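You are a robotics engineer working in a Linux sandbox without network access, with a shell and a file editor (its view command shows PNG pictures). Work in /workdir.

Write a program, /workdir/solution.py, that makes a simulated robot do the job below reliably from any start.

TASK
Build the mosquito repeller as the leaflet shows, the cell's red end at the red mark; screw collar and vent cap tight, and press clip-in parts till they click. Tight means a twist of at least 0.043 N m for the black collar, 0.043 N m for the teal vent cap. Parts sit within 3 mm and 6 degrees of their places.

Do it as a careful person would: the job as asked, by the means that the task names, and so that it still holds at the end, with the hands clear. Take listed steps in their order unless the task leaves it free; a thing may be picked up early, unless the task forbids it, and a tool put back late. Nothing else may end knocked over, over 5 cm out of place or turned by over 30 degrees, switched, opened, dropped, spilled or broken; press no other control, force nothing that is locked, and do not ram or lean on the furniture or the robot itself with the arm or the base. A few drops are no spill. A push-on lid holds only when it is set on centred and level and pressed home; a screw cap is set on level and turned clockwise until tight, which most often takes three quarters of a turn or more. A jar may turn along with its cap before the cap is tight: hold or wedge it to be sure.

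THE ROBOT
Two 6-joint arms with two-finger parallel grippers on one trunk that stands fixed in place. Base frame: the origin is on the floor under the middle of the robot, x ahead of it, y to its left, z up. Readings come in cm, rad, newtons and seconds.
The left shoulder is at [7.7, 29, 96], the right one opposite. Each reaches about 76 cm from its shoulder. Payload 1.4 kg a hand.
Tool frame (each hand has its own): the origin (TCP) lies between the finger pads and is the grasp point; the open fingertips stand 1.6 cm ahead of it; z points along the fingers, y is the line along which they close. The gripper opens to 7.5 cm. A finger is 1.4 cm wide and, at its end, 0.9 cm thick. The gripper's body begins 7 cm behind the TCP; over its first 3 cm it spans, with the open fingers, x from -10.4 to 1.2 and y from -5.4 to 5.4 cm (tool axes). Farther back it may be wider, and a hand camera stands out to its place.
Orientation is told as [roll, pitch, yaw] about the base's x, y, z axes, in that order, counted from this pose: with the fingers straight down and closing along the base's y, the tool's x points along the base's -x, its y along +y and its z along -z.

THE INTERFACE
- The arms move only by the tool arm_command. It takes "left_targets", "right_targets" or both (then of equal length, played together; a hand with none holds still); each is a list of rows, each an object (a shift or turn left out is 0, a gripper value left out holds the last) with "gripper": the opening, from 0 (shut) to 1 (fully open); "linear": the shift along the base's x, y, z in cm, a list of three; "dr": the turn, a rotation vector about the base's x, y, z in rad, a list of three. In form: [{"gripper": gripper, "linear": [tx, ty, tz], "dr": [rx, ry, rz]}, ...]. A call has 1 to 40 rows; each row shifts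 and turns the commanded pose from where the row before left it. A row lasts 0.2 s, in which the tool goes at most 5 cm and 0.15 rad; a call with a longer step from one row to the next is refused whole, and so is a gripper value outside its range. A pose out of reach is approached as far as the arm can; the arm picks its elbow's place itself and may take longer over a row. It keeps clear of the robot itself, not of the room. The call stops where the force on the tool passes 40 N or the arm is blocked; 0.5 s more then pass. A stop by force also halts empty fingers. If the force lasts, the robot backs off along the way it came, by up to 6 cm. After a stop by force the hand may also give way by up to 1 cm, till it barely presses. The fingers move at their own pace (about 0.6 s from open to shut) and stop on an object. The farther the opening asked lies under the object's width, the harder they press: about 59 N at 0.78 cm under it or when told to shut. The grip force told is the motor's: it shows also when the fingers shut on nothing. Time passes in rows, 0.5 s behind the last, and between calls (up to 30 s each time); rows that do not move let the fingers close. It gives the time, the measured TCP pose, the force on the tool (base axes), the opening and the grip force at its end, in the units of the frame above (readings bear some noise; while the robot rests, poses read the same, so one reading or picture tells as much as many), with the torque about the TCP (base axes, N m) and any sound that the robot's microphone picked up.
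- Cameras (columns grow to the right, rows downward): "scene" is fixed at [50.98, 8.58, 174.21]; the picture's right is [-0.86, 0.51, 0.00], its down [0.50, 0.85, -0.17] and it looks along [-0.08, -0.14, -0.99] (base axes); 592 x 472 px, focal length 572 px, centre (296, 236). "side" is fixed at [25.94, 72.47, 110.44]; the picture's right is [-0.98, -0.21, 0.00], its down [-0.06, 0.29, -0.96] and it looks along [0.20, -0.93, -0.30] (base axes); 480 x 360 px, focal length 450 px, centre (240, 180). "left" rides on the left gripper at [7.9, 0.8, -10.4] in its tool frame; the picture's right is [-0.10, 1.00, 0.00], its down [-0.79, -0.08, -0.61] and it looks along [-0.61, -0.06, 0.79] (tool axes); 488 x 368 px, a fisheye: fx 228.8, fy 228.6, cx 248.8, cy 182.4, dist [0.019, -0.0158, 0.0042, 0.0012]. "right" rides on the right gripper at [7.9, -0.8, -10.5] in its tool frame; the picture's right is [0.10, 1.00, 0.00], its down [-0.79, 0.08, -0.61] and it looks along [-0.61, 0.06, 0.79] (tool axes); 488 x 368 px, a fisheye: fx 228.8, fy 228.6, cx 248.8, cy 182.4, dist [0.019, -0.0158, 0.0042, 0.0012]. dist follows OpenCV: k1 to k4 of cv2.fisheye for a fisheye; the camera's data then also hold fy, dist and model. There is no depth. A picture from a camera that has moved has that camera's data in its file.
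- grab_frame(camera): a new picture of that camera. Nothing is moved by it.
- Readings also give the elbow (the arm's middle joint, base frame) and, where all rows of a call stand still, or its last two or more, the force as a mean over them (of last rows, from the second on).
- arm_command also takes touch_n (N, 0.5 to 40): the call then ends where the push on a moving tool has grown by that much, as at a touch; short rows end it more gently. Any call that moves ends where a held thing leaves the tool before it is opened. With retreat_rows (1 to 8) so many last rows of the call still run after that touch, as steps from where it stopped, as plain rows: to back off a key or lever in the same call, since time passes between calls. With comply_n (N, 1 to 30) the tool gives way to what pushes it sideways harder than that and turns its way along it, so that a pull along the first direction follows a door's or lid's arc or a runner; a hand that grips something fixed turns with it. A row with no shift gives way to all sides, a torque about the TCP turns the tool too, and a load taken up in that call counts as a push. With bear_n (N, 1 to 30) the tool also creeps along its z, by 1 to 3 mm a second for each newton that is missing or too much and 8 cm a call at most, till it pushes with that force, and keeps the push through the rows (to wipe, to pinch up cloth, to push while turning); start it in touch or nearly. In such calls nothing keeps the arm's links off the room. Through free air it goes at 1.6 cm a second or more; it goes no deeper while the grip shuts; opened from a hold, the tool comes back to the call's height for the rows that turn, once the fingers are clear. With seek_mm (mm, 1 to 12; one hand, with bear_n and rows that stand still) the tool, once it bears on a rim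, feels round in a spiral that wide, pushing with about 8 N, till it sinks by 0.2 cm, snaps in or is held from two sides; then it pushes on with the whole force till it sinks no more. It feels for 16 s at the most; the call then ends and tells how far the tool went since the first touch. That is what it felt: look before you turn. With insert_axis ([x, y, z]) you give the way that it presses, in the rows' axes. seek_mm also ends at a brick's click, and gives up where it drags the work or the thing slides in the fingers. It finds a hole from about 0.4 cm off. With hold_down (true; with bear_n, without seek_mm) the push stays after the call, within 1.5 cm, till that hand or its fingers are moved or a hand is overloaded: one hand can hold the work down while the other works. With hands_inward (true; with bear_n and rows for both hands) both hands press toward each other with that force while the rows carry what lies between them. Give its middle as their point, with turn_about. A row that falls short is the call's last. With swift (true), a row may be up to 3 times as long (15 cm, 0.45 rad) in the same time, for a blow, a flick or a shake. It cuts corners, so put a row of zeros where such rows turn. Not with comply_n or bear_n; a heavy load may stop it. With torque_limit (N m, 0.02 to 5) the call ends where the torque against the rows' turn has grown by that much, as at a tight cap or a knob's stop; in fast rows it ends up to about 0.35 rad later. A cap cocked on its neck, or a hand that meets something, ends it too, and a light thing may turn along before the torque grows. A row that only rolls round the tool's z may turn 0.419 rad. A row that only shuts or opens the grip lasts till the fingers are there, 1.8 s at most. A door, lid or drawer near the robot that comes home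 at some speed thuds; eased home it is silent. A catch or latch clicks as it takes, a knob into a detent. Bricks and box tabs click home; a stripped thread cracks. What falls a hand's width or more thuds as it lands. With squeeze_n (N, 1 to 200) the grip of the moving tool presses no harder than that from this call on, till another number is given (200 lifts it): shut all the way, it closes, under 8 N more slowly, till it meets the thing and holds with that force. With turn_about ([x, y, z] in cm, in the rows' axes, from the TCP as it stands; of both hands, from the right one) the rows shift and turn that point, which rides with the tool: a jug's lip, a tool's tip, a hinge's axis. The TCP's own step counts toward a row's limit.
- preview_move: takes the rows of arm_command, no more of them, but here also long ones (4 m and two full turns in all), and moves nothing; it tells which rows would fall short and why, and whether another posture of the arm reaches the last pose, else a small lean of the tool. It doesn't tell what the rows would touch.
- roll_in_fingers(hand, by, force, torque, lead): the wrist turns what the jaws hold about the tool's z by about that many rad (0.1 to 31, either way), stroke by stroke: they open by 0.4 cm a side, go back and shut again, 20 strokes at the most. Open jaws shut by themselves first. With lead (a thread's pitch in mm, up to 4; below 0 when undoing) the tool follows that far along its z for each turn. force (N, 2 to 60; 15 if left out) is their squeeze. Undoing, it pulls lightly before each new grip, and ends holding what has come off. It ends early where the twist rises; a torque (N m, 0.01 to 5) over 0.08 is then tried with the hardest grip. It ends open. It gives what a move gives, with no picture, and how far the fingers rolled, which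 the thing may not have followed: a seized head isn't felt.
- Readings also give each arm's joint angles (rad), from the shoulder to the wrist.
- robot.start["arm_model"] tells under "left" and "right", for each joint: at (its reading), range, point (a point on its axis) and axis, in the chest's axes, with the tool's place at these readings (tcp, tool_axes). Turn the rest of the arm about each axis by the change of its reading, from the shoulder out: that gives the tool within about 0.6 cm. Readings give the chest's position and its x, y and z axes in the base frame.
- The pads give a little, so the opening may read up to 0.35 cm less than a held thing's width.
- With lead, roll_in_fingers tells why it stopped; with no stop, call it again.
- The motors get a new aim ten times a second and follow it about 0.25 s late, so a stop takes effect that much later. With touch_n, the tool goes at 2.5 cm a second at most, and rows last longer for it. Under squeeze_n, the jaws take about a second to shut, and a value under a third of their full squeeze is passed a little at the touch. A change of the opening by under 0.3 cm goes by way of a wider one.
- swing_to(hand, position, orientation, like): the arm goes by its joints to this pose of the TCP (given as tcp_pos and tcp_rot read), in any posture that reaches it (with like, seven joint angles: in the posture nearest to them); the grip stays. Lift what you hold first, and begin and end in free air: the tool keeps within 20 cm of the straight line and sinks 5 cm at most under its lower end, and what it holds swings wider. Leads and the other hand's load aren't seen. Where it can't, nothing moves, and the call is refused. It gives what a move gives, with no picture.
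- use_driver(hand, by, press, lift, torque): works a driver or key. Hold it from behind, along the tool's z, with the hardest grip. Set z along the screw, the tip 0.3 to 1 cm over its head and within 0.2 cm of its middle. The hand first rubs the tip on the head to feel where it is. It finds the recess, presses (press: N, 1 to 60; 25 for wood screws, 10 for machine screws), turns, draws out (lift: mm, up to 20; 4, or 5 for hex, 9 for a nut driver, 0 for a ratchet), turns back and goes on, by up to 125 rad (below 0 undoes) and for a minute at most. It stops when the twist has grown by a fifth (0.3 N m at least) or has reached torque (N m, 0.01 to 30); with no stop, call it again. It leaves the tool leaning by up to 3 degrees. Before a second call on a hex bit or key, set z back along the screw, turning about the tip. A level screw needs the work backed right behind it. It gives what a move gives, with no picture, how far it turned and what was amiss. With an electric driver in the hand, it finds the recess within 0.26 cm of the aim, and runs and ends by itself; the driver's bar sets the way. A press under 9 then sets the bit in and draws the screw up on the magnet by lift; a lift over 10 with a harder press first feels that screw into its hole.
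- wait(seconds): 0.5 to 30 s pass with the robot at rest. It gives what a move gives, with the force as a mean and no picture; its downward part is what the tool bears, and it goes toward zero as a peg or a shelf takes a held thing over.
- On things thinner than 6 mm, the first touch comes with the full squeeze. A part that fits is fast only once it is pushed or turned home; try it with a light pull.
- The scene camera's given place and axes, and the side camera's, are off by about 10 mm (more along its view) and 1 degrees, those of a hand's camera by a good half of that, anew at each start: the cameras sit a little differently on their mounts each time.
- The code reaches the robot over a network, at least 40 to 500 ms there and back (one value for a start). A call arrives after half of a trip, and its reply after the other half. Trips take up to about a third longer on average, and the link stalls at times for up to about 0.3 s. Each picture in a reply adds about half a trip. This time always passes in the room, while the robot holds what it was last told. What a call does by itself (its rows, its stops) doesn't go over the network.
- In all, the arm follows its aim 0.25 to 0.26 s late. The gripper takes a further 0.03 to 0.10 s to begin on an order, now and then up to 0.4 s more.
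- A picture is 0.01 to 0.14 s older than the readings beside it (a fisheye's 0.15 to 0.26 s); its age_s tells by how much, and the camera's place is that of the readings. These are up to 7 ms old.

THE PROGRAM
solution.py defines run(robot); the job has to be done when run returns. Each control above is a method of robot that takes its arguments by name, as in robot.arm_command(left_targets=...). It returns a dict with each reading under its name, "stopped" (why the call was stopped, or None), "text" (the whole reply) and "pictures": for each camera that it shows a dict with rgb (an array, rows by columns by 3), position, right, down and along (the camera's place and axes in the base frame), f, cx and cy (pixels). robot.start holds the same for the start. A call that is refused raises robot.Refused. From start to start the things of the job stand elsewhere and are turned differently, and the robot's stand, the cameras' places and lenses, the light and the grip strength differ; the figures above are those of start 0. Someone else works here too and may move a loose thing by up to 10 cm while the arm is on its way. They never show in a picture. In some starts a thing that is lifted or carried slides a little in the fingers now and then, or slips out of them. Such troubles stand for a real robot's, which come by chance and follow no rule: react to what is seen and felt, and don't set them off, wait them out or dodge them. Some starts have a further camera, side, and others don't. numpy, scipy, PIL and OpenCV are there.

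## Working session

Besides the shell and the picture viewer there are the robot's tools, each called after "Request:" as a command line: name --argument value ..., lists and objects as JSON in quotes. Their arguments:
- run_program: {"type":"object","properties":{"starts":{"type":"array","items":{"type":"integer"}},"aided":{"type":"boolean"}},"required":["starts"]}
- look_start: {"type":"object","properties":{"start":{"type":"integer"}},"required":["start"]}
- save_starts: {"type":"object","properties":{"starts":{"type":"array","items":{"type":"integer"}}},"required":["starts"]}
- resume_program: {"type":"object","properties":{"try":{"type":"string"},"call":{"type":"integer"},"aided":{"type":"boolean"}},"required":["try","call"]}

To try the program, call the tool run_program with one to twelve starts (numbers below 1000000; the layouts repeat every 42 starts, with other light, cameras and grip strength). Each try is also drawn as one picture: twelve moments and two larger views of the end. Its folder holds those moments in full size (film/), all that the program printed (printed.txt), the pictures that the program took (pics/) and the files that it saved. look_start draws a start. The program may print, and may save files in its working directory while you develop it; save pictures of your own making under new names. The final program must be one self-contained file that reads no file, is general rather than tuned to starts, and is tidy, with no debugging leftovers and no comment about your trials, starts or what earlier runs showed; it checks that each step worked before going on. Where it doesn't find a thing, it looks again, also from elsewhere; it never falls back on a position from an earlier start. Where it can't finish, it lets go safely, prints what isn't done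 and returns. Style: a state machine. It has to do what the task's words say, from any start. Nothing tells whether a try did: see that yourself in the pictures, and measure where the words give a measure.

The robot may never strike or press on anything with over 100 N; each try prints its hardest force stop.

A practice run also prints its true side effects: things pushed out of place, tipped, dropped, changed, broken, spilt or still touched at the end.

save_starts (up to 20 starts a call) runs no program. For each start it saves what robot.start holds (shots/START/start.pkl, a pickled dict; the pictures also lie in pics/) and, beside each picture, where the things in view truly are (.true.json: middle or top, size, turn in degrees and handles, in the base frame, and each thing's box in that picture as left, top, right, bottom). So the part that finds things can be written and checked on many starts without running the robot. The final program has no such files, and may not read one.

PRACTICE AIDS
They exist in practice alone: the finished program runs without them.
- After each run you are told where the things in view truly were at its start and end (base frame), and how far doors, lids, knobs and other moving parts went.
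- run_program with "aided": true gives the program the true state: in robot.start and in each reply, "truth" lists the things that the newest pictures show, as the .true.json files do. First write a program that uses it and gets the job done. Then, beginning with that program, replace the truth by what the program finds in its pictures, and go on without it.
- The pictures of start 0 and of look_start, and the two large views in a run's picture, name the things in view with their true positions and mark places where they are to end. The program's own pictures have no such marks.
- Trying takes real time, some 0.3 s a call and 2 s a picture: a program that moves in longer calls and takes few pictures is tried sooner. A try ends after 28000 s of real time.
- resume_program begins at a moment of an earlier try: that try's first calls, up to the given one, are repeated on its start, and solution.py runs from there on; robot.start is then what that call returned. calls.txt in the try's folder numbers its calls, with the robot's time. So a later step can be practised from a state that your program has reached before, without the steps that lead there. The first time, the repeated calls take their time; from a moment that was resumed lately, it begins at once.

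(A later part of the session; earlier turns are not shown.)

```bash
cd /workdir; cat src/h_find.py src/j_bench.py
```

```text
# ---------------------------------------------------------------- finding parts

RESTING = spread(0.3, 0.3, 0.01, 0.002, 0.002, 0.2)
LEANING = spread(0.3, 0.3, 0.3, 0.2, 0.2, 0.2)
VIEW_SLACK = spread(*[0.03] * 3, *[0.0001] * 3)


def over(platform, X, inset=0.0):
    """Which points lie over the pad or the foot."""
    return (np.abs((X[..., :2] - platform.T[:2, 3]) @ platform.T[:2, :2]) < platform.shape.corners[:, :2].max(0) - inset).all(-1)


def laid(shape, R, middle, level):
    """Poses with attitudes R, the shape's middle over given points and its lowest point at a level."""
    T = pose(R, middle - R @ shape.middle)
    T[..., 2, 3] = level - (R[..., 2, :] @ shape.corners.T).min(-1)
    return T


def trust(view, X):
    return np.minimum(1.0, (22 / norm(X - view.eye, axis=-1)) ** 2)


class Search:
    """Looks for one part in some views: colour tells where, and edges tell exactly how it lies.

    The part may lie on the table or on a platform: the pad, or the foot with what is fitted to it.
    """

    def __init__(self, name, views, scene, platform=None):
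        self.name, self.shape, self.part = name, SHAPES[name], PARTS[name]
        self.scene = [thing for thing in scene if thing.name != name]
        self.platform, self.on_foot = platform, platform and platform.name == "foot"
        self.top = FOOT_TOP if self.on_foot else PAD_TOP
        parts = [thing for thing in self.scene if thing.name in PARTS
                 and (platform not in (thing, thing.base) or not self.on_foot or thing.shape.colour == self.shape.colour)]
        self.leaflets = [thing for thing in scene if thing.name == "leaflet"]
        self.all = [(view, blanked, blanked.without(self.leaflets)) for view in views for blanked in [view.without(parts)]]
        self.near = self.all
        skin = self.shape.skin[self.shape.skin[:, 7] != UNKNOWN]
        self.skin = skin[np.random.default_rng(0).permutation(len(skin))[:100]]

    def behind_leaflet(self, X, inset=0.0):
        x, y, z = np.moveaxis(apply(inverse(self.leaflets[0].T), X), -1, 0)
        return (z < 0.8 * inset - 1) & (np.abs(y) < 19)

    def peaks(self, grid, count):
        """Where on the table the views agree that there is something of the part's colour."""
        level = np.where(over(self.platform, grid), self.top, 0)
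        size = np.sort(np.ptp(self.shape.corners, axis=0))
        score = -1
        for height in (0.5 * size[0], min(2, 0.7 * np.ptp(self.shape.corners[:, 2]))):
            X = grid + (level + height)[..., None] * EZ
            votes, voters = 0, 0.2
            for _, _, view in self.all:
                uv, weight = view.project(X), trust(view, X)
                votes, voters = votes + weight * view.likeness(uv, self.shape.colour), voters + weight * view.shows(uv)
            score = np.maximum(score, votes / voters)
        score, peaks = cv2.GaussianBlur(score, (0, 0), 0.25 * size[1] / (grid[1, 0, 0] - grid[0, 0, 0])), []
        score[self.behind_leaflet(grid, 0.5 * size[0])] = -1
        while len(peaks) < count and score.max() > (0 if peaks and self.shape.colour in VIVID else -0.25):
            peaks.append(grid.reshape(-1, 3)[score.argmax()])
            score[norm(grid - peaks[-1], axis=-1) < self.shape.radius + 0.5] = -1
        return peaks

    def focus(self, point):
        order = np.argsort([norm(view.eye - point) + 99 * ~view.shows(view.project(point + 2 * EZ)) for _, view, _ in self.all])
        self.near = [self.all[k] for k in order[:4]]

    def scores(self, poses, edges=1.0):
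        """For many poses: how well skin colours and edges fit, on average over the views."""
        turn, shift = np.swapaxes(poses[:, :3, :3], 1, 2), poses[:, None, :3, 3]
        X, normals = self.skin[:, :3] @ turn + shift, self.skin[:, 3:6] @ turn
        total = weights = 0
        for _, view, coloured in self.near:
            facing = np.maximum(normals @ unit(view.eye - X[0].mean(0)), 0)
            score = 4 * (coloured.likeness(view.project(X), self.skin[:, 7].astype(int)) * facing) @ self.skin[:, 6] / self.skin[:, 6].sum()
            if edges:
                eyes = ((view.eye - shift) @ poses[:, :3, :3])[:, 0]
                points, along, _, _, _, shown = self.shape.outline(eyes, 1 + len(self.shape.edges) // 110)
                uv = view.project(points @ turn + shift)
                tangent = view.project((points + 0.05 * along) @ turn + shift) - uv
                score += 2 * edges * (view.edginess(uv, tangent) * shown).mean(1)
            total, weights = total + trust(view, X[0, 0]) * score, weights + trust(view, X[0, 0])
        return total / weights

    def climb(self, poses, starts, sigma, plan):
        """Random searches that narrow down, one from each start. Returns their scores and poses, best first.

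        The plan gives for each round how many searches go on, the tries of each, and the weight of edges.
        """
        rng, best = np.random.default_rng(0), np.atleast_2d(starts)
        for k, (searches, count, edges) in enumerate(plan):
            steps = rng.normal(size=(min(searches, len(best)), count, len(sigma))) * sigma * 0.68 ** k
            tries = best[:searches, None] + steps * (np.arange(count) > 0)[:, None]
            scores = self.scores(poses(tries.reshape(-1, len(sigma))), edges).reshape(-1, count)
            order = np.argsort(-scores.max(1))
            best, scores = tries[order, scores.argmax(1)[order]], scores.max(1)[order]
        return list(zip(scores, poses(best)))

    def resting(self, rest, point, level, near):
        def poses(p):
            return laid(self.shape, about(2, p[:, 2]) @ rest, np.c_[p[:, :2], 0 * p[:, 0]], level)
        yaws = YAWS if abs(rest[2, 2]) < 0.99 or self.part.turns == 1 else YAWS[:8 if self.part.turns else 1]
        plan = [(16, 12, 0), (16, 12, 0), (16, 12, 1), (8, 16, 1), (4, 20, 1), (3, 20, 1)]
        return self.climb(poses, [(*point[:2], yaw) for yaw in yaws], np.array([near, near, 0.25]), plan)

    def leaning(self, T):
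        """Searches for poses that are tipped out of pose T."""
        def poses(p):
            R = Rotation.from_rotvec(p[:, 3:]).as_matrix()
            return pose(R, p[:, :3] - R @ self.shape.middle)
        tips = [np.eye(3), *(rotation(0.5 * axis) for axis in about(2, YAWS[::2])[..., 0])]
        starts = [np.r_[apply(T, self.shape.middle), rotation_vector(tip @ T[:3, :3])] for tip in tips]
        plan = [(9, 20, 0), (9, 20, 1), (6, 24, 1), (4, 30, 1), (3, 30, 1), (2, 30, 1)]
        return self.climb(poses, starts, np.array([0.4] * 3 + [0.15] * 3), plan)

    def guesses(self, peak):
        """Poses around a peak that fit: (pose, covariance, how odd it would be)."""
        radius, rests = self.shape.radius, self.part.rests
        near = 0.3 + 0.15 * radius
        levels = [TABLE] * int(~over(self.platform, peak, 2 * near)) + [TABLE + self.top] * int(over(self.platform, peak, -2 * near))
        found = [(score, T, RESTING, 0.03 * (rest is not rests[0]))
                 for rest, level in product(rests, levels) for score, T in self.resting(rest, peak, level, near)[:2]]
        by_rim = over(self.platform, peak, -radius - 1) and not over(self.platform, peak, radius)
        by_leaflet = peak[0] + radius > self.platform.T[0, 3] + LEAFLET_X
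        if self.on_foot or (by_rim or by_leaflet) and self.name != "foot":
            usual, best = found[0][1], max(found, key=lambda guess: guess[0])[1]
            for start in [usual] + [best] * (not self.alike(usual, best)):
                start = shifted(start, (0.4 if start[2, 3] < TABLE + self.top - 0.1 else -0.4) * EZ)
                found += [(score, T, LEANING, 0.1) for score, T in self.leaning(start)]
        found.sort(key=lambda guess: -guess[0])
        chosen = []
        for score, T, cov, odd in found:
            for like in self.lookalikes(T, cov is LEANING) if score > found[0][0] - 0.25 else ():
                if not any(cov is kind and self.alike(like, other) for other, kind, _ in chosen):
                    chosen.append((like, cov, odd + 0.06 * (cov is LEANING and like[2, 2] < -0.3)))
        return chosen

    def alike(self, A, B):
        twins = A @ like_turns(self.name) if self.part.turns else aligned(self.name, A, B)[None]
        return norm(apply(A, self.shape.middle) - apply(B, self.shape.middle)) < 0.5 and np.abs(twins - B)[:, :3, :3].max((1, 2)).min() < 0.25

    def lookalikes(self, T, leaning):
        """Poses that fill nearly the same space."""
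        turns = about(2, {"shell": [0, QUARTER], "refill": [0, QUARTER], "foot": [0, np.pi]}.get(self.name, [0]))
        if leaning and self.name != "cover" or abs(T[2, 2]) < 0.2:
            turns = [*turns, *(INVERTED @ turns)]
        centre = np.mean(self.shape.hulls[0], 0)
        likes = T @ pose(np.array(turns), centre - np.array(turns) @ centre)
        if self.part.rests is PLUG_RESTS and abs(T[2, 2]) < 0.5 and not leaning:
            likes = np.vstack([likes, pose(about(2, np.arctan2(T[1, 2], T[0, 2])) @ np.array([LYING, PROPPED]), T[:3, 3])])
        level = apply(T, self.shape.corners)[:, 2].min()
        return likes if leaning else laid(self.shape, likes[:, :3, :3], likes[:, :3] @ [*self.shape.middle, 1], level)

    def trial(self, T, cov, odd):
        thing = Thing(self.name, T, cov, level=cov is not LEANING)
        views = [view.moved(view.T, VIEW_SLACK) for view, _, _ in self.near]
        if self.name == "ring":
            adjust(views, [thing], [thing], self.scene, (4, 3))
            (thing.T, pins), thing.cov = turned_to_silver(thing, views), cov
            odd -= np.clip(0.3 * pins, -0.1, 0.2)
        edges = adjust(views, [thing], [thing, *views], self.scene, ROUGH[2 if self.shape.radius > 3 else 4:])[self.name]
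        views = [near[2].moved(view.T) for near, view in zip(self.near, views)]
        odd += 0.5 * self.behind_leaflet(apply(thing.T, self.shape.corners)).any()
        if self.shape.colour == WHITE:
            odd += max(halo(thing, views, self.scene) - 0.2, 0)
        return thing, edges, colour_match(thing, views, self.scene), odd

    def rated(self, trials):
        """The trials' things with their ratings, best first."""
        most_edges, most_area = (max(least, *(trial[k][1] for trial in trials)) for k, least in ((1, 0.3 * len(self.shape.edges)), (2, 100)))
        for thing, edges, colour, odd in trials:
            thing.rating = 1.3 * (edges[0] - 0.35 * edges[1]) / most_edges + colour[0] / (most_area ** 0.3 * max(colour[1], 100) ** 0.7) - odd
        return sorted((trial[0] for trial in trials), key=lambda thing: -thing.rating)

    def run(self, grid, known=None):
        """Candidates over a grid of table points, best first. A known pose gets the benefit of the doubt."""
        found = []
        if known and not (known.snug or known.base or self.on_foot):
            self.focus(known.middle)
            found = self.rated([self.trial(known.T, RESTING if known.level else LEANING, 0.05 * (not known.level) - 0.08 * (known.lead > 0.2) + 0.03)])
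            if found[0].rating > 1 and known.lead > 0.2:
                return found
        if self.part.hollow and not self.on_foot:
            hollow = self.platform.T[:3, 3] + [*self.part.hollow[:2], 0]
            if norm(grid - hollow, axis=-1).min() < 1:
                self.focus(hollow)
                T = self.resting(self.part.rests[0], hollow, TABLE + PAD_TOP - self.part.hollow[2], 0.03)[0][1]
                found = self.rated([self.trial(T, spread(0.05, 0.05, 0.01, 0.005, 0.005, 0.2), -0.15)]) + found
                found[0].snug = True
                if found[0].rating > SURE:
                    return found[:1]
        for k, peak in enumerate(self.peaks(grid, 5)):
            self.focus(peak)
            here = self.rated([self.trial(*guess) for guess in self.guesses(peak)])
            found += here
            if max(thing.rating for thing in found) > (FOUND if k > 1 else SURE if self.shape.colour in VIVID else 1):
                break
        return sorted(found, key=lambda thing: -thing.rating)


def colour_match(thing, views, scene):
    """The summed likeness of a thing's visible skin, and that skin's area (px)."""
    skins = [(view, *view.skin(thing, scene)) for view in views]
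    return np.sum([(view.likeness(uv, colours) @ area, area.sum()) for view, uv, colours, area in skins], 0)


def halo(thing, views, scene):
    """From 0 to 1: how much the thing's colour goes on beyond its outline."""
    total, count = 0, 10
    for view in views:
        _, uv, normal, kind = view.contour(thing, scene)
        beyond = (uv + 4 * normal)[kind == OUTLINE]
        shown = view.shows(beyond)
        total, count = total + (view.likeness(beyond, thing.shape.colour) + 0.4) @ shown, count + shown.sum()
    return total / count


def turned_to_silver(ring, views):
    """The ring's pose with its x through the silver tabs and pins, and how clearly the pins show there as bright specks."""
    turns = about(2, np.arange(72) * np.pi / 72)
    tabs = np.array([(r, y, 2.2) for r in (-1.15, -0.9, 0.9, 1.15) for y in (-0.08, 0.08)]) @ turns.transpose(0, 2, 1)
    pins = np.array([(r, 0, z) for r in (-1, 1) for z in (0.05, 0.2)]) @ turns.transpose(0, 2, 1)
    tab_score, pin_score = np.zeros((2, len(turns)))
    for view in views:
        eye, weight = apply(inverse(ring.T), view.eye), trust(view, ring.middle) ** 2 / len(views)
        if unit(eye)[2] > 0.3:
            uv = view.project(apply(ring.T, tabs))
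            blue, shown = view.sample(uv) @ [-1, 0, 1] / (view.sample(uv).sum(-1) + 10), view.shows(uv)
            tab_score += weight * ((blue - np.median(blue[shown]) if shown.any() else 0 * blue) * shown).sum(1)
        if abs(unit(eye)[2]) < 0.7:
            uv, light = view.project(apply(ring.T, pins)), np.log(view.image[..., 2] + 12)
            specks = cv2.dilate(cv2.morphologyEx(light, cv2.MORPH_TOPHAT, np.ones((7, 7))), np.ones((3, 3)))
            shown = view.shows(uv) & ~ring.shape.hides((pins + 0.25 * unit(eye)).reshape(-1, 3), eye).reshape(uv.shape[:2])
            pin_score += weight * ((np.minimum(view.sample(uv, specks), 0.8) - 0.15) * shown).sum(1)
    k = (tab_score + 0.3 * pin_score).argmax()
    return ring.T @ pose(turns[k]), pin_score[k]


def rating(thing, views, scene):
    """How well a thing fits the views as it stands: about 1 if it is there, below 0 if not."""
    matched, seen = adjust(views, [thing], [], scene, [2])[thing.name]
    likeness, area = colour_match(thing, views, scene)
    return 1.3 * (matched - 0.35 * seen) / max(seen, 1) + likeness / max(area, 1)


# ---------------------------------------------------------------- what is where

LYING_STILL = spread(0.15, 0.15, 0.005, 0.001, 0.001, 0.03)
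SNUG = spread(0.02, 0.02, 0.005, 0.001, 0.001, 0.03)
SURVEY = {"right": [((-2, -8), 0), ((-1, -20), -0.6), ((-2, -2), 0.5), ((1, -16), 0.4)],
          "left": [((-2, 8), 0), ((-3, 26), 0.3), ((-2, 2), -0.4), ((1, 22), -0.7)]}
SIDES = (((-0.6, 0.45), (0.6, 0.7)), ((1.3, 0.45), (-1.3, 0.8)), ((0, 0.9), (0, 0.2)))      # bearing and slant of views


class Bench:
    """The things on the table, as the hands' cameras have seen them. The pad fixes the frame."""

    def __init__(self, robot):
        self.sounds = []
        self.hands = [Hand(robot, name, self.sounds) for name in ("left", "right")]
        self.things, self.lost, self.views = {"trunk": Thing("trunk", np.eye(4))}, {}, []
        views = [hand.view_of(robot.start["pictures"][hand.name]) for hand in self.hands]
        self.place_pad(views + [View(robot.start["pictures"]["scene"])])
        self.lost, self.sought = {name: None for name in PARTS}, set()

    def place_pad(self, views):
        grid = table_grid((25, -35), (65, 20), 1)
        maps = [pad_evidence(view, shifted(np.tile(view.T, (grid.size // 3, 1, 1)), -grid.reshape(-1, 3)), 1.6) for view in views]
        total = sum(cv2.dilate(m.reshape(grid.shape[:2]), np.ones((5, 5))) for m in maps)
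        self.pad = self.things["pad"] = Thing("pad", pose(t=grid.reshape(-1, 3)[cv2.GaussianBlur(total, (0, 0), 1.5).argmax()]))
        self.things["leaflet"] = Thing("leaflet", pose(about(1, -0.94), (LEAFLET_X, 9.5, 0)), base=self.pad)

    @property
    def scene(self):
        return list(self.things.values())

    def relief(self, *without):
        """The heights to keep above; where a lost part may be, that is its own height."""
        things, blanket = [thing for thing in self.scene if thing.name not in without], 0
        for name, place in self.lost.items():
            height = np.ptp(SHAPES[name].corners[:, 2]) + PAD_TOP
            if place is None:
                blanket = max(blanket, min(height, 9))
            else:
                radius = SHAPES[name].radius + 2 if name in self.sought else 13
                things.append(Thing("area", pose(t=(*place[:2], TABLE)), shape=Shape(WOOD, 9).drum(radius, 0, height)))
        return Relief(things, blanket)

    def use(self, hand):
        """Gets the other hand out of the way."""
        for other in self.hands:
            if other is not hand:
                other.park(self.relief())

    def place(self, found):
        """Notes where a part is; what is fitted to it goes along."""
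        self.lost.pop(found.name, None)
        self.sought.discard(found.name)
        for thing in self.scene:
            if thing.base and thing.base.name == found.name:
                thing.base = found
        self.things[found.name] = found

    def lose(self, name):
        self.lost[name] = self.things.pop(name).middle

    def look(self, hand, name=None):
        """Takes a picture and fits the camera, the held part and the things in view to it.

        Returns the view; the named part gets a rating of how well it was seen.
        """
        view = hand.snap()
        if hand.held:
            hand.check_grip(view, self.scene)
            view = view.without([Thing(hand.held.name, view.T @ inverse(hand.mount) @ hand.held.T)], 5)
        expected, prior, scene = view.T, view.cov, self.scene
        near = [thing for thing in scene if thing.name in PARTS and norm(thing.middle - view.eye) < 32
                and view.shows(view.project(apply(thing.T, thing.shape.corners))).mean() > 0.2]
        located = hand.locate(view, [self.pad, *near], scene)
        if name in self.things:
            target = self.things[name].base or self.things[name]
            target.cov = target.cov + spread(0.3, 0.3, 0, 0, 0, 0.05) * (0.01 if target.snug else 1)
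            group = [thing for thing in scene if target in (thing, thing.base)]
            start = nudged(target.T, best_nudge(view, group, scene, target.T[:3, 3], target.cov))
            adjust([view], group, [target], scene, FINE[1:], [start])
        if located:
            loose = [thing for thing in scene if thing.name in PARTS and not thing.base and any(thing in (t, t.base) for t in near)]
            for thing in loose:
                thing.cov = SNUG if thing.snug else LYING_STILL if thing.level else thing.cov + spread(*[0.1] * 3, *[0.02] * 3)
            start, view.T = view.T, expected
            adjust([view], [self.pad, *near], [view, *loose], scene, (3, 2, 2), [start])
            hand.cal.learn(view.sensitivity, prior, gap(view.T, expected), view.cov + spread(*[0.02] * 3, *[0.001] * 3))
            self.things["trunk"].T = pose(t=hand.cal.x[15:18] * [1, 1, 0])
            self.balance(hand, view)
            self.views = [*self.views[-11:], view]
        if name in self.things:
            self.things[name].rating = rating(self.things[name], [view], scene)
        return view

    def measure(self, name, views):
        """A fitted part as the views show it, and how far its highest end stands above its place."""
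        home, scene = self.things[name], self.scene
        pivot = lever(home.T[:3, 3] - home.middle)
        cov = pivot @ spread(0.04, 0.04, 0.3, 0.05, 0.05, 0.01) @ pivot.T
        fits = [Thing(name, home.T, cov) for _ in range(2)]
        for seen, step in zip(fits, (np.zeros(6), best_nudge(views[-1], [home], scene, home.T[:3, 3], cov))):
            adjust(views, [seen], [seen], scene, FINE[2:], [nudged(home.T, step)])
            seen.rating = rating(seen, views, scene)
        best = fits[1] if fits[1].rating > fits[0].rating + 0.15 else fits[0]
        ends = np.outer(home.shape.corners[:, 2], EZ)
        return best, (apply(best.T, ends) - apply(home.T, ends))[:, 2].max()

    def check_around(self, view, point, needed=None):
        """Gives up the places of loose parts near a point that the view does not confirm."""
        strays = {needed} if needed and self.things[needed].rating < FOUND and not self.things[needed].base else set()
        for thing in self.scene if view in self.views else ():
            if thing.name in PARTS and not thing.base and norm(thing.middle[:2] - point[:2]) < 20:
                shown = view.skin(thing, self.scene)[2].sum()
                if shown > max(40, 0.4 * view.skin(thing, [], masked=False)[2].sum()) and rating(thing, [view], self.scene) < 0.1:
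                    strays.add(thing.name)
        for name in strays:
            self.lose(name)
        if strays:
            self.views = [view]
            raise Trouble("no longer in its place: " + ", ".join(PARTS[name].title for name in strays))

    def balance(self, hand, view):
        """Takes the pad's colour as the camera's grey."""
        uv = view.skin(self.pad, self.scene)[0]
        if len(uv) > 300 and len(hand.whites) < 6:
            hand.whites.append(np.median(view.sample(uv), 0))
            hand.white[:] = np.median(hand.whites, 0)
            for old in self.views:
                old.maps.pop("colours", None)

    def look_at(self, hand, point, distance, name=None, **where):
        relief = self.relief()
        T, cost = hand.vantage(point, distance, relief, **where)
        if cost < 100:
            self.use(hand)
            hand.travel(T, relief)
            self.look(hand, name)

    def nearest_hand(self, point):
        return min(self.hands, key=lambda hand: norm(point - hand.chain.base) + 15 * bool(hand.held))

    def search(self, name, grid):
        """Looks for a part in the recent views and keeps it if it is found."""
        found, known, foot = [], self.things.get(name), self.things.get("foot")
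        for platform in (self.pad, foot) if self.views else ():
            if platform is self.pad or foot and name != "foot" and over(foot, grid, -1).any() and not (found and found[0].rating > SURE):
                found = sorted(found + Search(name, self.views, self.scene, platform).run(grid, known), key=lambda thing: -thing.rating)
        if found and found[0].rating > FOUND:
            rivals = [thing.rating for thing in found if name != "wick" and thing.T[:3, 2] @ found[0].T[:3, 2] < 0.95]
            found[0].lead = found[0].rating - max(rivals, default=0)
            self.place(found[0])
        elif name in self.things:
            self.lose(name)
        elif found and (found[0].rating > 0.15 or self.lost[name] is None):
            self.lost[name] = found[0].middle
        return found[0] if found else None

    def survey(self, turn=0.0):
        """Looks over the whole table and searches it for the parts that are lost."""
        self.views, centre = [], self.pad.T[:3, 3]
        for hand in reversed(self.hands):
            for offset, bearing in SURVEY[hand.name]:
                self.look_at(hand, centre + [*offset, 0], 33, bearing=bearing + turn)
        for name in [name for name in PARTS if name in self.lost]:
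            self.search(name, table_grid(centre[:2] - [16, 34], centre[:2] + [13, 42], 0.4))

    def look_around(self, point, distance, turn=0.0, name=None, sides=SIDES[0]):
        """Looks at a place from two sides."""
        hand = self.nearest_hand(point)
        for bearing, slant in sides:
            self.look_at(hand, point, distance, name, bearing=bearing + wrap(turn, 1.5), slant=slant)

    def inspect(self, name, point, reach, distance, turn=0.0):
        """Searches a place for a part with fresh views, and goes closer and further round while its pose is in doubt."""
        self.views = []
        for sides in SIDES:
            self.look_around(point, distance, turn, sides=sides)
            found = self.search(name, table_grid(point[:2] - reach, point[:2] + reach, 0.3))
            if not found or found.rating < 0.1 or found.rating > SURE and found.lead > 0.2:
                break
            point, reach, distance = found.middle, 2, 14 + found.shape.radius

    def find_lost(self, turn, needed):
        """Looks for lost parts around where they were, and for those that are needed now all over the table."""
        for name, place in list(self.lost.items()):
            if place is not None and (name in needed or name not in self.sought):
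                self.inspect(name, place, 13, 27, turn)
                if name in self.lost:
                    self.sought.add(name)
        if set(needed) & set(self.lost):
            self.survey(wrap(turn + 0.3, 1.2))
```

```bash
cd /workdir; cat src/i_plan.py
```

```text
# ---------------------------------------------------------------- planning grips

FINGERTIP = 1.6
SHELL_CORNERS = np.arctan2([2.8, 2.8, -2.8, -2.8], [2.5, -2.5, 2.5, -2.5])     # yaws at which the fingertips stand on them
DRAWN_IN = 0.08         # how far the shutting fingers draw a part in
SLACK = np.pi / 18      # a part that is let go at this tilt falls onto its base


def between_fingers(tools, points):
    """For each tool pose: which points lie in front of the fingers' faces."""
    x, _, z = np.moveaxis((points - tools[..., None, :3, 3]) @ tools[..., :3, :3], -1, 0)
    return (z < FINGERTIP - 0.1) & (z > -1.5) & (x < 0.55) & (x > finger_side(z)[0] + 0.15)


def tried_before(hand, tools, shunned):
    """The price for tool poses that are like grips (hand and tool pose) which have failed."""
    return sum(1.5 * (np.abs(tools - tool)[..., :3, :3].max((-1, -2)) < 0.45) for other, tool in shunned if other is hand)


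def squared_up(name, T):
    """A round part's pose, turned about its own axis so that its y is level."""
    return T if PARTS[name].turns else T @ pose(about(2, np.arctan2(T[2, 1], T[2, 0])))


def aligned(name, T, like):
    """A round part's pose, turned about its own axis to be like another."""
    return T if PARTS[name].turns else pose(turn_onto(like[:3, 2], T[:3, 2]) @ like[:3, :3], T[:3, 3])


def gripped(name, T):
    """Where the shutting fingers put a part that had pose T in the tool frame."""
    R, by_ends = T[:3, :3], abs(T[1, 2]) > 0.8
    centre = SHAPES[name].middle if by_ends else PARTS[name].band[1] * EZ
    if by_ends or len(PARTS[name].widths) > 1:
        across = R[:, np.abs(R[1]).argmax()]
        R = turn_onto(across, np.sign(across[1]) * EY) @ R
    else:
        R = turn_onto(R[:, 2], unit(R[:, 2] * [1, 0, 1])) @ R
    return pose(R, apply(T, centre) * [1, 0, 1] - R @ centre - DRAWN_IN * EZ)


def like_turns(name):
    """The turns about its own axis that leave a part as it was."""
    return pose(about(2, YAWS[::len(YAWS) // PARTS[name].turns] if PARTS[name].turns else YAWS))


def seat_poses(name, carrier):
    return carrier.T @ PARTS[name].seat @ like_turns(name)


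@dataclass
class Leg:
    """One grip by one hand, which takes a part to one of some equivalent poses."""
    hand: Hand
    grip: np.ndarray
    width: float
    goals: np.ndarray
    final: bool
    cost: float


class Planner:
    """Finds the cheapest way from where a part lies to its seat, setting it down three times at the most.

    Costs are kept for each hand, direction of closing and kind of grip (tilt, depth and offset).
    A bold planner also tries grips off the middle and close to other things.
    """

    def __init__(self, name, bench, bold=False):
        self.name, self.part, self.shape, self.bench, self.bold = name, PARTS[name], SHAPES[name], bench, bold
        self.relief, part = bench.relief(name), self.part
        tilts, depths, offsets = (g.ravel() for g in np.meshgrid(
            np.arange(-18, 18) * np.pi / 18 if not bold else np.arange(-36, 36) * np.pi / 36,
            [-0.15, 0.05, 0.25, 0.45, 0.8, 1.5], [0, -0.3, 0.3] if bold else [0]))
        R = about(1, tilts) @ DOWN
        kinds = pose(R, part.band[1] * EZ + R[..., 2] * (depths - FINGERTIP)[:, None] + R[..., 0] * offsets[:, None])
        flank = np.outer(np.linspace(part.band[0], part.band[2], 40), EZ)
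        contact = between_fingers(kinds, flank).mean(1) * (part.band[2] - part.band[0])
        contact = np.minimum(contact, 5 * np.maximum(depths, 0) + 2 * np.cos(tilts) ** 2)
        firm = contact > 0.28
        self.weakness = 0.5 / np.minimum(contact[firm], 1.6) + np.abs(offsets[firm])
        closings = YAWS if len(part.widths) == 1 else np.arange(4) * QUARTER
        self.widths = np.resize(part.widths, len(closings))
        self.grips = pose(about(2, closings))[:, None] @ kinds[firm]
        traits = np.c_[tilts, depths, offsets][firm]
        apart = [np.abs(wrap(traits[:, None] + [turn, 0, 0] - traits)).sum(2) for turn in (-SLACK, SLACK)]
        self.beside = [np.where(d.min(1) < 0.01, d.argmin(1), np.arange(len(d))) for d in apart]

    def room(self, T, width, gap, tight=False):
        return np.concatenate([self.relief.close_room(batch, width, min(Arm.OPEN, width + gap), tight)
                               for batch in np.array_split(T, 1 + len(T) // 2000)])

    def costs(self, poses, lift, kinds=True, narrow=False, upright=2):
        """For part poses: the cost of each grip with each hand; infinite where it can't be done."""
        tool_z, tool_y = (np.einsum("pi,aki->pak", poses[:, 2, :3], self.grips[..., :3, k]) for k in (2, 1))
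        high = (poses @ [0, 0, self.part.band[1], 1])[:, 2, None, None] > TABLE + 4
        likely = (np.abs(tool_y) < (0.75 if narrow else 0.3)) & (-tool_z > np.where(high, 0.1, 0.45)) & kinds
        cost = np.full((len(self.bench.hands), *likely.shape), np.inf, np.float32)
        for width in set(self.widths) - {np.inf}:
            at = np.nonzero(likely & (self.widths == width)[:, None])
            T = poses[at[0]] @ self.grips[at[1:]]
            reach = np.array([np.minimum(hand.cal.solve(T)[1], hand.cal.solve(shifted(T, lift * EZ))[1])
                              for hand in self.bench.hands])
            price, open_ = np.full(len(T), np.inf), reach.max(0) > 0.05
            for gap, tight, extra in ((1.6, False, 0), (0.7, False, 0.5), (0.5, True, 1.5))[:1 + narrow + (narrow and self.bold)]:
                room = self.room(T[open_], width, gap, tight)
                price[open_] = np.where(room > 0.03, extra + 3 * np.maximum(0.3 - room, 0), np.inf)
                open_ &= np.isinf(price)
            price += upright * np.arccos(np.minimum(-tool_z[at], 1)) ** 2 + 4 * tool_y[at] ** 2
            for k in range(len(cost)):
                cost[(k, *at)] = np.where(reach[k] > 0.05, price + 3 * np.maximum(0.3 - reach[k], 0), np.inf)
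        return cost

    def stops(self, rests, *wishes):
        """Poses in which the part can be set down on a flat, free spot, some near given points, and a price for each."""
        pad = self.bench.pad.T[:3, 3]
        spots = (pad * [1, 1, 0] + table_grid((-10, -21), (8, 24), 1.0)).reshape(-1, 3)
        levels = self.relief.height(spots, self.relief.exact)
        around = self.relief.height(spots[:, None] + max(4, 1.4 * self.shape.radius) * about(2, YAWS)[..., 0], self.relief.coarse)
        crowd = (around - levels[:, None]).clip(0, 4).mean(1) + 99 * (levels > TABLE + PAD_TOP + 0.1)
        wishes = [(np.clip(pad[0], 33, 38), 0.3 * pad[1]), pad[:2] - [3, 5], *(point[:2] for point in wishes)]
        found = []
        for rest in rests:
            outline = self.shape.edges[::1 + len(self.shape.edges) // 60, :3]
            low = (outline @ rest[2]) < (outline @ rest[2]).min() + 0.4
            for yaw in YAWS if abs(rest[2, 2]) < 0.99 else YAWS[:8] if self.part.turns else [0]:
                poses = laid(self.shape, np.tile(about(2, yaw) @ rest, (len(spots), 1, 1)), spots, levels)
                X = outline @ poses[0, :3, :3].T + poses[:, None, :3, 3]
                free = self.relief.height(X, self.relief.coarse).max(1) < levels + 0.1
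                free &= (over(self.bench.pad, X[:, low], 1.0) | (levels < TABLE + 0.1)[:, None]).all(1)
                free[free] = norm(X[free][:, low, None, :2] - pad[:2] - HOLLOWS, axis=3).min((1, 2), initial=9) > 1.3
                for wish in wishes:
                    price = norm(spots[:, :2] - wish, axis=1) + 4 * crowd + 99 * ~free
                    k = price.argmin()
                    if price[k] < 99:
                        found.append((squared_up(self.name, poses[k]), 0.2 * crowd[k] + 0.5 * (rest is not rests[0])))
                        free &= norm(spots - spots[k], axis=1) > 3
        return np.array([T for T, _ in found]).reshape(-1, 4, 4), np.array([price for _, price in found])

    def any_turn(self, cost):
        """Costs where the part may be given any of its like turns."""
        if self.part.turns:
            return np.minimum(cost, np.roll(cost, len(self.widths) // 2, -2))
        return np.broadcast_to(cost.min(-2, keepdims=True), cost.shape)

    def homes(self, seats):
        """The cost of each grip at the seat. A screwed part needs room for strokes."""
        X = apply(seats[0], self.shape.skin[:, :3])
        lift = (self.relief.height(X, self.relief.exact) - X[:, 2]).max() + 1.5
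        home = self.costs(shifted(seats[:1], self.part.spare * EZ), lift, narrow=True, upright=12)[:, 0]
        if self.part.fixing == SCREW:
            home = np.max([np.roll(home, k, 1) for k in range(4)], 0)
        return 2 * self.any_turn(home)

    def first_leg(self, shunned=()):
        """The next grip on the way to the seat, or None."""
        start = squared_up(self.name, self.bench.things[self.name].T)
        seats = seat_poses(self.name, self.bench.things[self.part.carrier])
        pick, home = self.costs(start[None], 3.0, narrow=True)[:, 0] + self.weakness, self.homes(seats)
        for costs, hand in zip(pick, self.bench.hands):
            costs += tried_before(hand, start @ self.grips, shunned)
        options = [(pick + home, seats, True)]
        stops, here, there = (), start[:3, 3], seats[0, :3, 3]
        if (pick + home).min() > 4.5 and np.isfinite(pick).any():
            stops, prices = self.stops(self.part.stops, here, there, (here + there) / 2)
        if len(stops):
            useful = np.isfinite(pick).any((0, 1)) | np.isfinite(home).any((0, 1)) | (self.weakness < 1)
            take = self.any_turn(self.costs(stops, 3.0, useful | useful[self.beside].any(0)))
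            put = np.minimum(take, np.minimum(*(take[..., k] for k in self.beside)) + 0.7)
            onward = (take + (home + self.weakness)[:, None]).min((0, 2, 3)) + prices + 3
            for _ in range(2):
                later = (put + onward[:, None, None]).min(1) + self.weakness
                onward = np.minimum(onward, (take + later[:, None]).min((0, 2, 3)) + prices + 4)
            k = ((pick[:, None] + put).min((0, 2, 3)) + onward).argmin()
            options.append((pick + put[:, k] + onward[k], stops[k] @ like_turns(self.name), False))
        cost, goals, final = min(options, key=lambda option: option[0].min())
        if not np.isfinite(cost).any():
            return None
        h, a, k = np.unravel_index(cost.argmin(), cost.shape)
        return Leg(self.bench.hands[h], self.grips[a, k], self.widths[a], goals, final, cost.min())


def freeing_leg(name, bench, shunned=()):
    """Any pinch that gets a part out of a tight place, or None. It has no goal of its own."""
    T, shape, relief = squared_up(name, bench.things[name].T), SHAPES[name], bench.relief(name)
    X = apply(T, np.vstack([shape.skin[::1 + len(shape.skin) // 400, :3], shape.edges[shape.edges[:, 15] < SIDE, :3]]))
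    tilts, depths, offsets = (g.ravel() for g in np.meshgrid(
        np.arange(-3, 6) * np.pi / 18, np.arange(-0.35, 0.36, 0.07) * np.ptp(X[:, 2]), np.arange(-0.6, 0.61, 0.2) * shape.radius))
    legs = []
    for axis, side, lean in product(T[:3, :3].T, (-1, 1), (0, -0.2, 0.2)):
        if abs(axis[2]) > 0.72:
            continue
        frame = about(2, np.arctan2(-side * axis[0], side * axis[1])) @ about(0, lean)
        R, y = frame @ about(1, tilts) @ DOWN, X @ frame[:, 1]
        tools = pose(R, X.mean(0) + np.c_[offsets, 0 * offsets, -depths] @ frame.T - FINGERTIP * R[..., 2])
        faced, shallower = (between_fingers(shifted(tools, rise * frame[:, 2]), X) for rise in (0, 0.2))
        low, high, inner_low, inner_high = (sign * np.where(mask, sign * y, -999).max(1) for mask in (faced, shallower) for sign in (-1, 1))
        contacts = [faced & (np.abs(y - end[:, None]) < 0.08) for end in (low, high)]
        near, far = (mask @ X / np.maximum(mask.sum(1), 1)[:, None] for mask in contacts)
        skew, widths = angle_between(unit(far - near), frame[:, 1]), high - low
        firm = (skew < 0.5) & (inner_high - inner_low > np.maximum(widths - 0.15, 0.5)) & (widths < Arm.OPEN - 0.6)
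        if not firm.any():
            continue
        tools = shifted(tools, np.outer((low + high) / 2 - tools[:, :3, 3] @ frame[:, 1], frame[:, 1]))[firm]
        least, most = widths[firm].min(), widths[firm].max()
        cost = (2 * tilts ** 2 + 2 * skew + np.abs(offsets) / shape.radius + 2 / (1 + np.minimum(*(mask.sum(1) for mask in contacts))))[firm]
        cost += 3 * abs(lean) + 99 * (relief.close_room(tools, least, most + 0.5, tight=True) < 0.03)
        cost += 1.5 * (relief.close_room(tools, least, most + 1.0) < 0.1)
        for hand in bench.hands:
            reach = np.minimum(hand.cal.solve(tools)[1], hand.cal.solve(shifted(tools, 3 * EZ))[1])
            total = cost + 3 * np.maximum(0.3 - reach, 0) + 99 * (reach < 0.05) + tried_before(hand, tools, shunned)
            k = total.argmin()
            legs.append(Leg(hand, inverse(T) @ tools[k], widths[firm][k], None, False, total[k]))
    return min((leg for leg in legs if leg.cost < 99), key=lambda leg: leg.cost, default=None)


def better_place(bench):
    """A grip on the foot's socket and a shift that slide the foot to where the left hand works at ease, or None."""
    foot, hand, relief = bench.things["foot"], bench.hands[0], bench.relief("foot")

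    def distance(shifts):
        marks = apply(foot.T, [(SOCKET_X, 0, 0), (0, 0, 0), (BAY_X - 2, 0, 0)])
        return norm((marks + shifts[:, None] - hand.chain.base)[..., :2], axis=2).max(1)

    shifts = (table_grid((-14, -4), (0, 16), 1.0) * [1, 1, 0]).reshape(-1, 3)
    rim = apply(foot.T, foot.shape.edges[::3, :3])
    ends, pad = rim + shifts[:, None], bench.pad.T[:3, 3]
    swept = rim + (shifts[:, None] * np.linspace(0.1, 1, 16)[:, None])[:, :, None]
    cost = np.maximum(distance(shifts) - 38, 0) + 0.2 * norm(shifts, axis=1)
    cost += 3 * (relief.height(swept[:, 4:], relief.coarse) > TABLE + 0.1).any((1, 2))
    cost += 99 * ((relief.height(swept, relief.fine) > TABLE + 0.1).any((1, 2))
                  | (ends[..., 0].min(1) < pad[0] - 15) | (ends[..., 1].mean(1) > pad[1] + 40))
    shift = shifts[cost.argmin()]
    if cost.min() > 99 or distance(np.zeros((1, 3)))[0] < max(43, distance(shift[None])[0] + 2):
        return None
    closings, tilts = (g.ravel() for g in np.meshgrid(np.arange(4), np.arange(-3, 5) * np.pi / 18))
    R = about(2, closings * QUARTER) @ about(1, tilts) @ DOWN
    tips = [SOCKET_X, 0, FOOT_TOP + 0.15] + np.outer(0.6 * np.abs(np.sin(tilts)), EZ)
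    tools, widths = foot.T @ pose(R, tips - FINGERTIP * R[..., 2]), np.where(closings % 2, 4.88, 4.26)
    reach = np.min([hand.cal.solve(shifted(tools, d))[1] for d in (0 * EZ, 3 * EZ, shift)], 0)
    room = np.min([relief.close_room(shifted(tools, share * shift), 4.2, 6.6) for share in (0, 0.5, 1)], 0)
    cost = 2 * tilts ** 2 + 3 * np.maximum(0.3 - reach, 0) + 99 * ((reach < 0.05) | (room < 0))
    k = cost.argmin()
    return Leg(hand, inverse(foot.T) @ tools[k], widths[k], shifted(foot.T, shift), False, cost[k]) if cost[k] < 99 else None


def pressing_leg(name, bench):
    """The hand and its pose for pressing on top of a fitted part with the fingertips, or None."""
    thing, opening, relief = bench.things[name], PARTS[name].straddle, bench.relief()
    yaws, top = (SHELL_CORNERS, SHELL_TOP) if name == "shell" else (YAWS, thing.shape.corners[:, 2].max())
    yaws, tilts = (g.ravel() for g in np.meshgrid(yaws, np.arange(-2, 4) * np.pi / 18))
    R = about(2, yaws) @ about(1, tilts) @ DOWN
    grips = pose(R, top * EZ - FINGERTIP * R[..., 2])
    tools = shifted(thing.T @ grips, 0.3 * EZ)
    room, legs = relief.close_room(tools, opening, opening, tight=True), []
    for hand in bench.hands:
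        reach = np.minimum(hand.cal.solve(tools)[1], hand.cal.solve(shifted(tools, 3 * EZ))[1])
        cost = 8 * tilts ** 2 + 3 * np.maximum(0.3 - reach, 0) + 99 * ((reach < 0.05) | (room < -0.1))
        legs.append(Leg(hand, grips[cost.argmin()], opening, None, False, cost.min()))
    return min((leg for leg in legs if leg.cost < 99), key=lambda leg: leg.cost, default=None)


def likeliest_hole(misses, play):
    """Where a hole most likely is, given the offsets at which a part has caught on its rim and its play each way."""
    grid = table_grid((-0.4, -0.4), (0.4, 0.4), 0.02)[..., :2]
    odds = (1 + (norm(grid, axis=-1) / 0.12) ** 2) ** -2.5
    for miss in misses:
        odds *= 1 - 0.92 * np.exp(-0.5 * norm((grid - miss[:2]) / play, axis=-1) ** 4)
    return np.r_[grid.reshape(-1, 2)[cv2.GaussianBlur(odds, (0, 0), 2).argmax()], 0]
```

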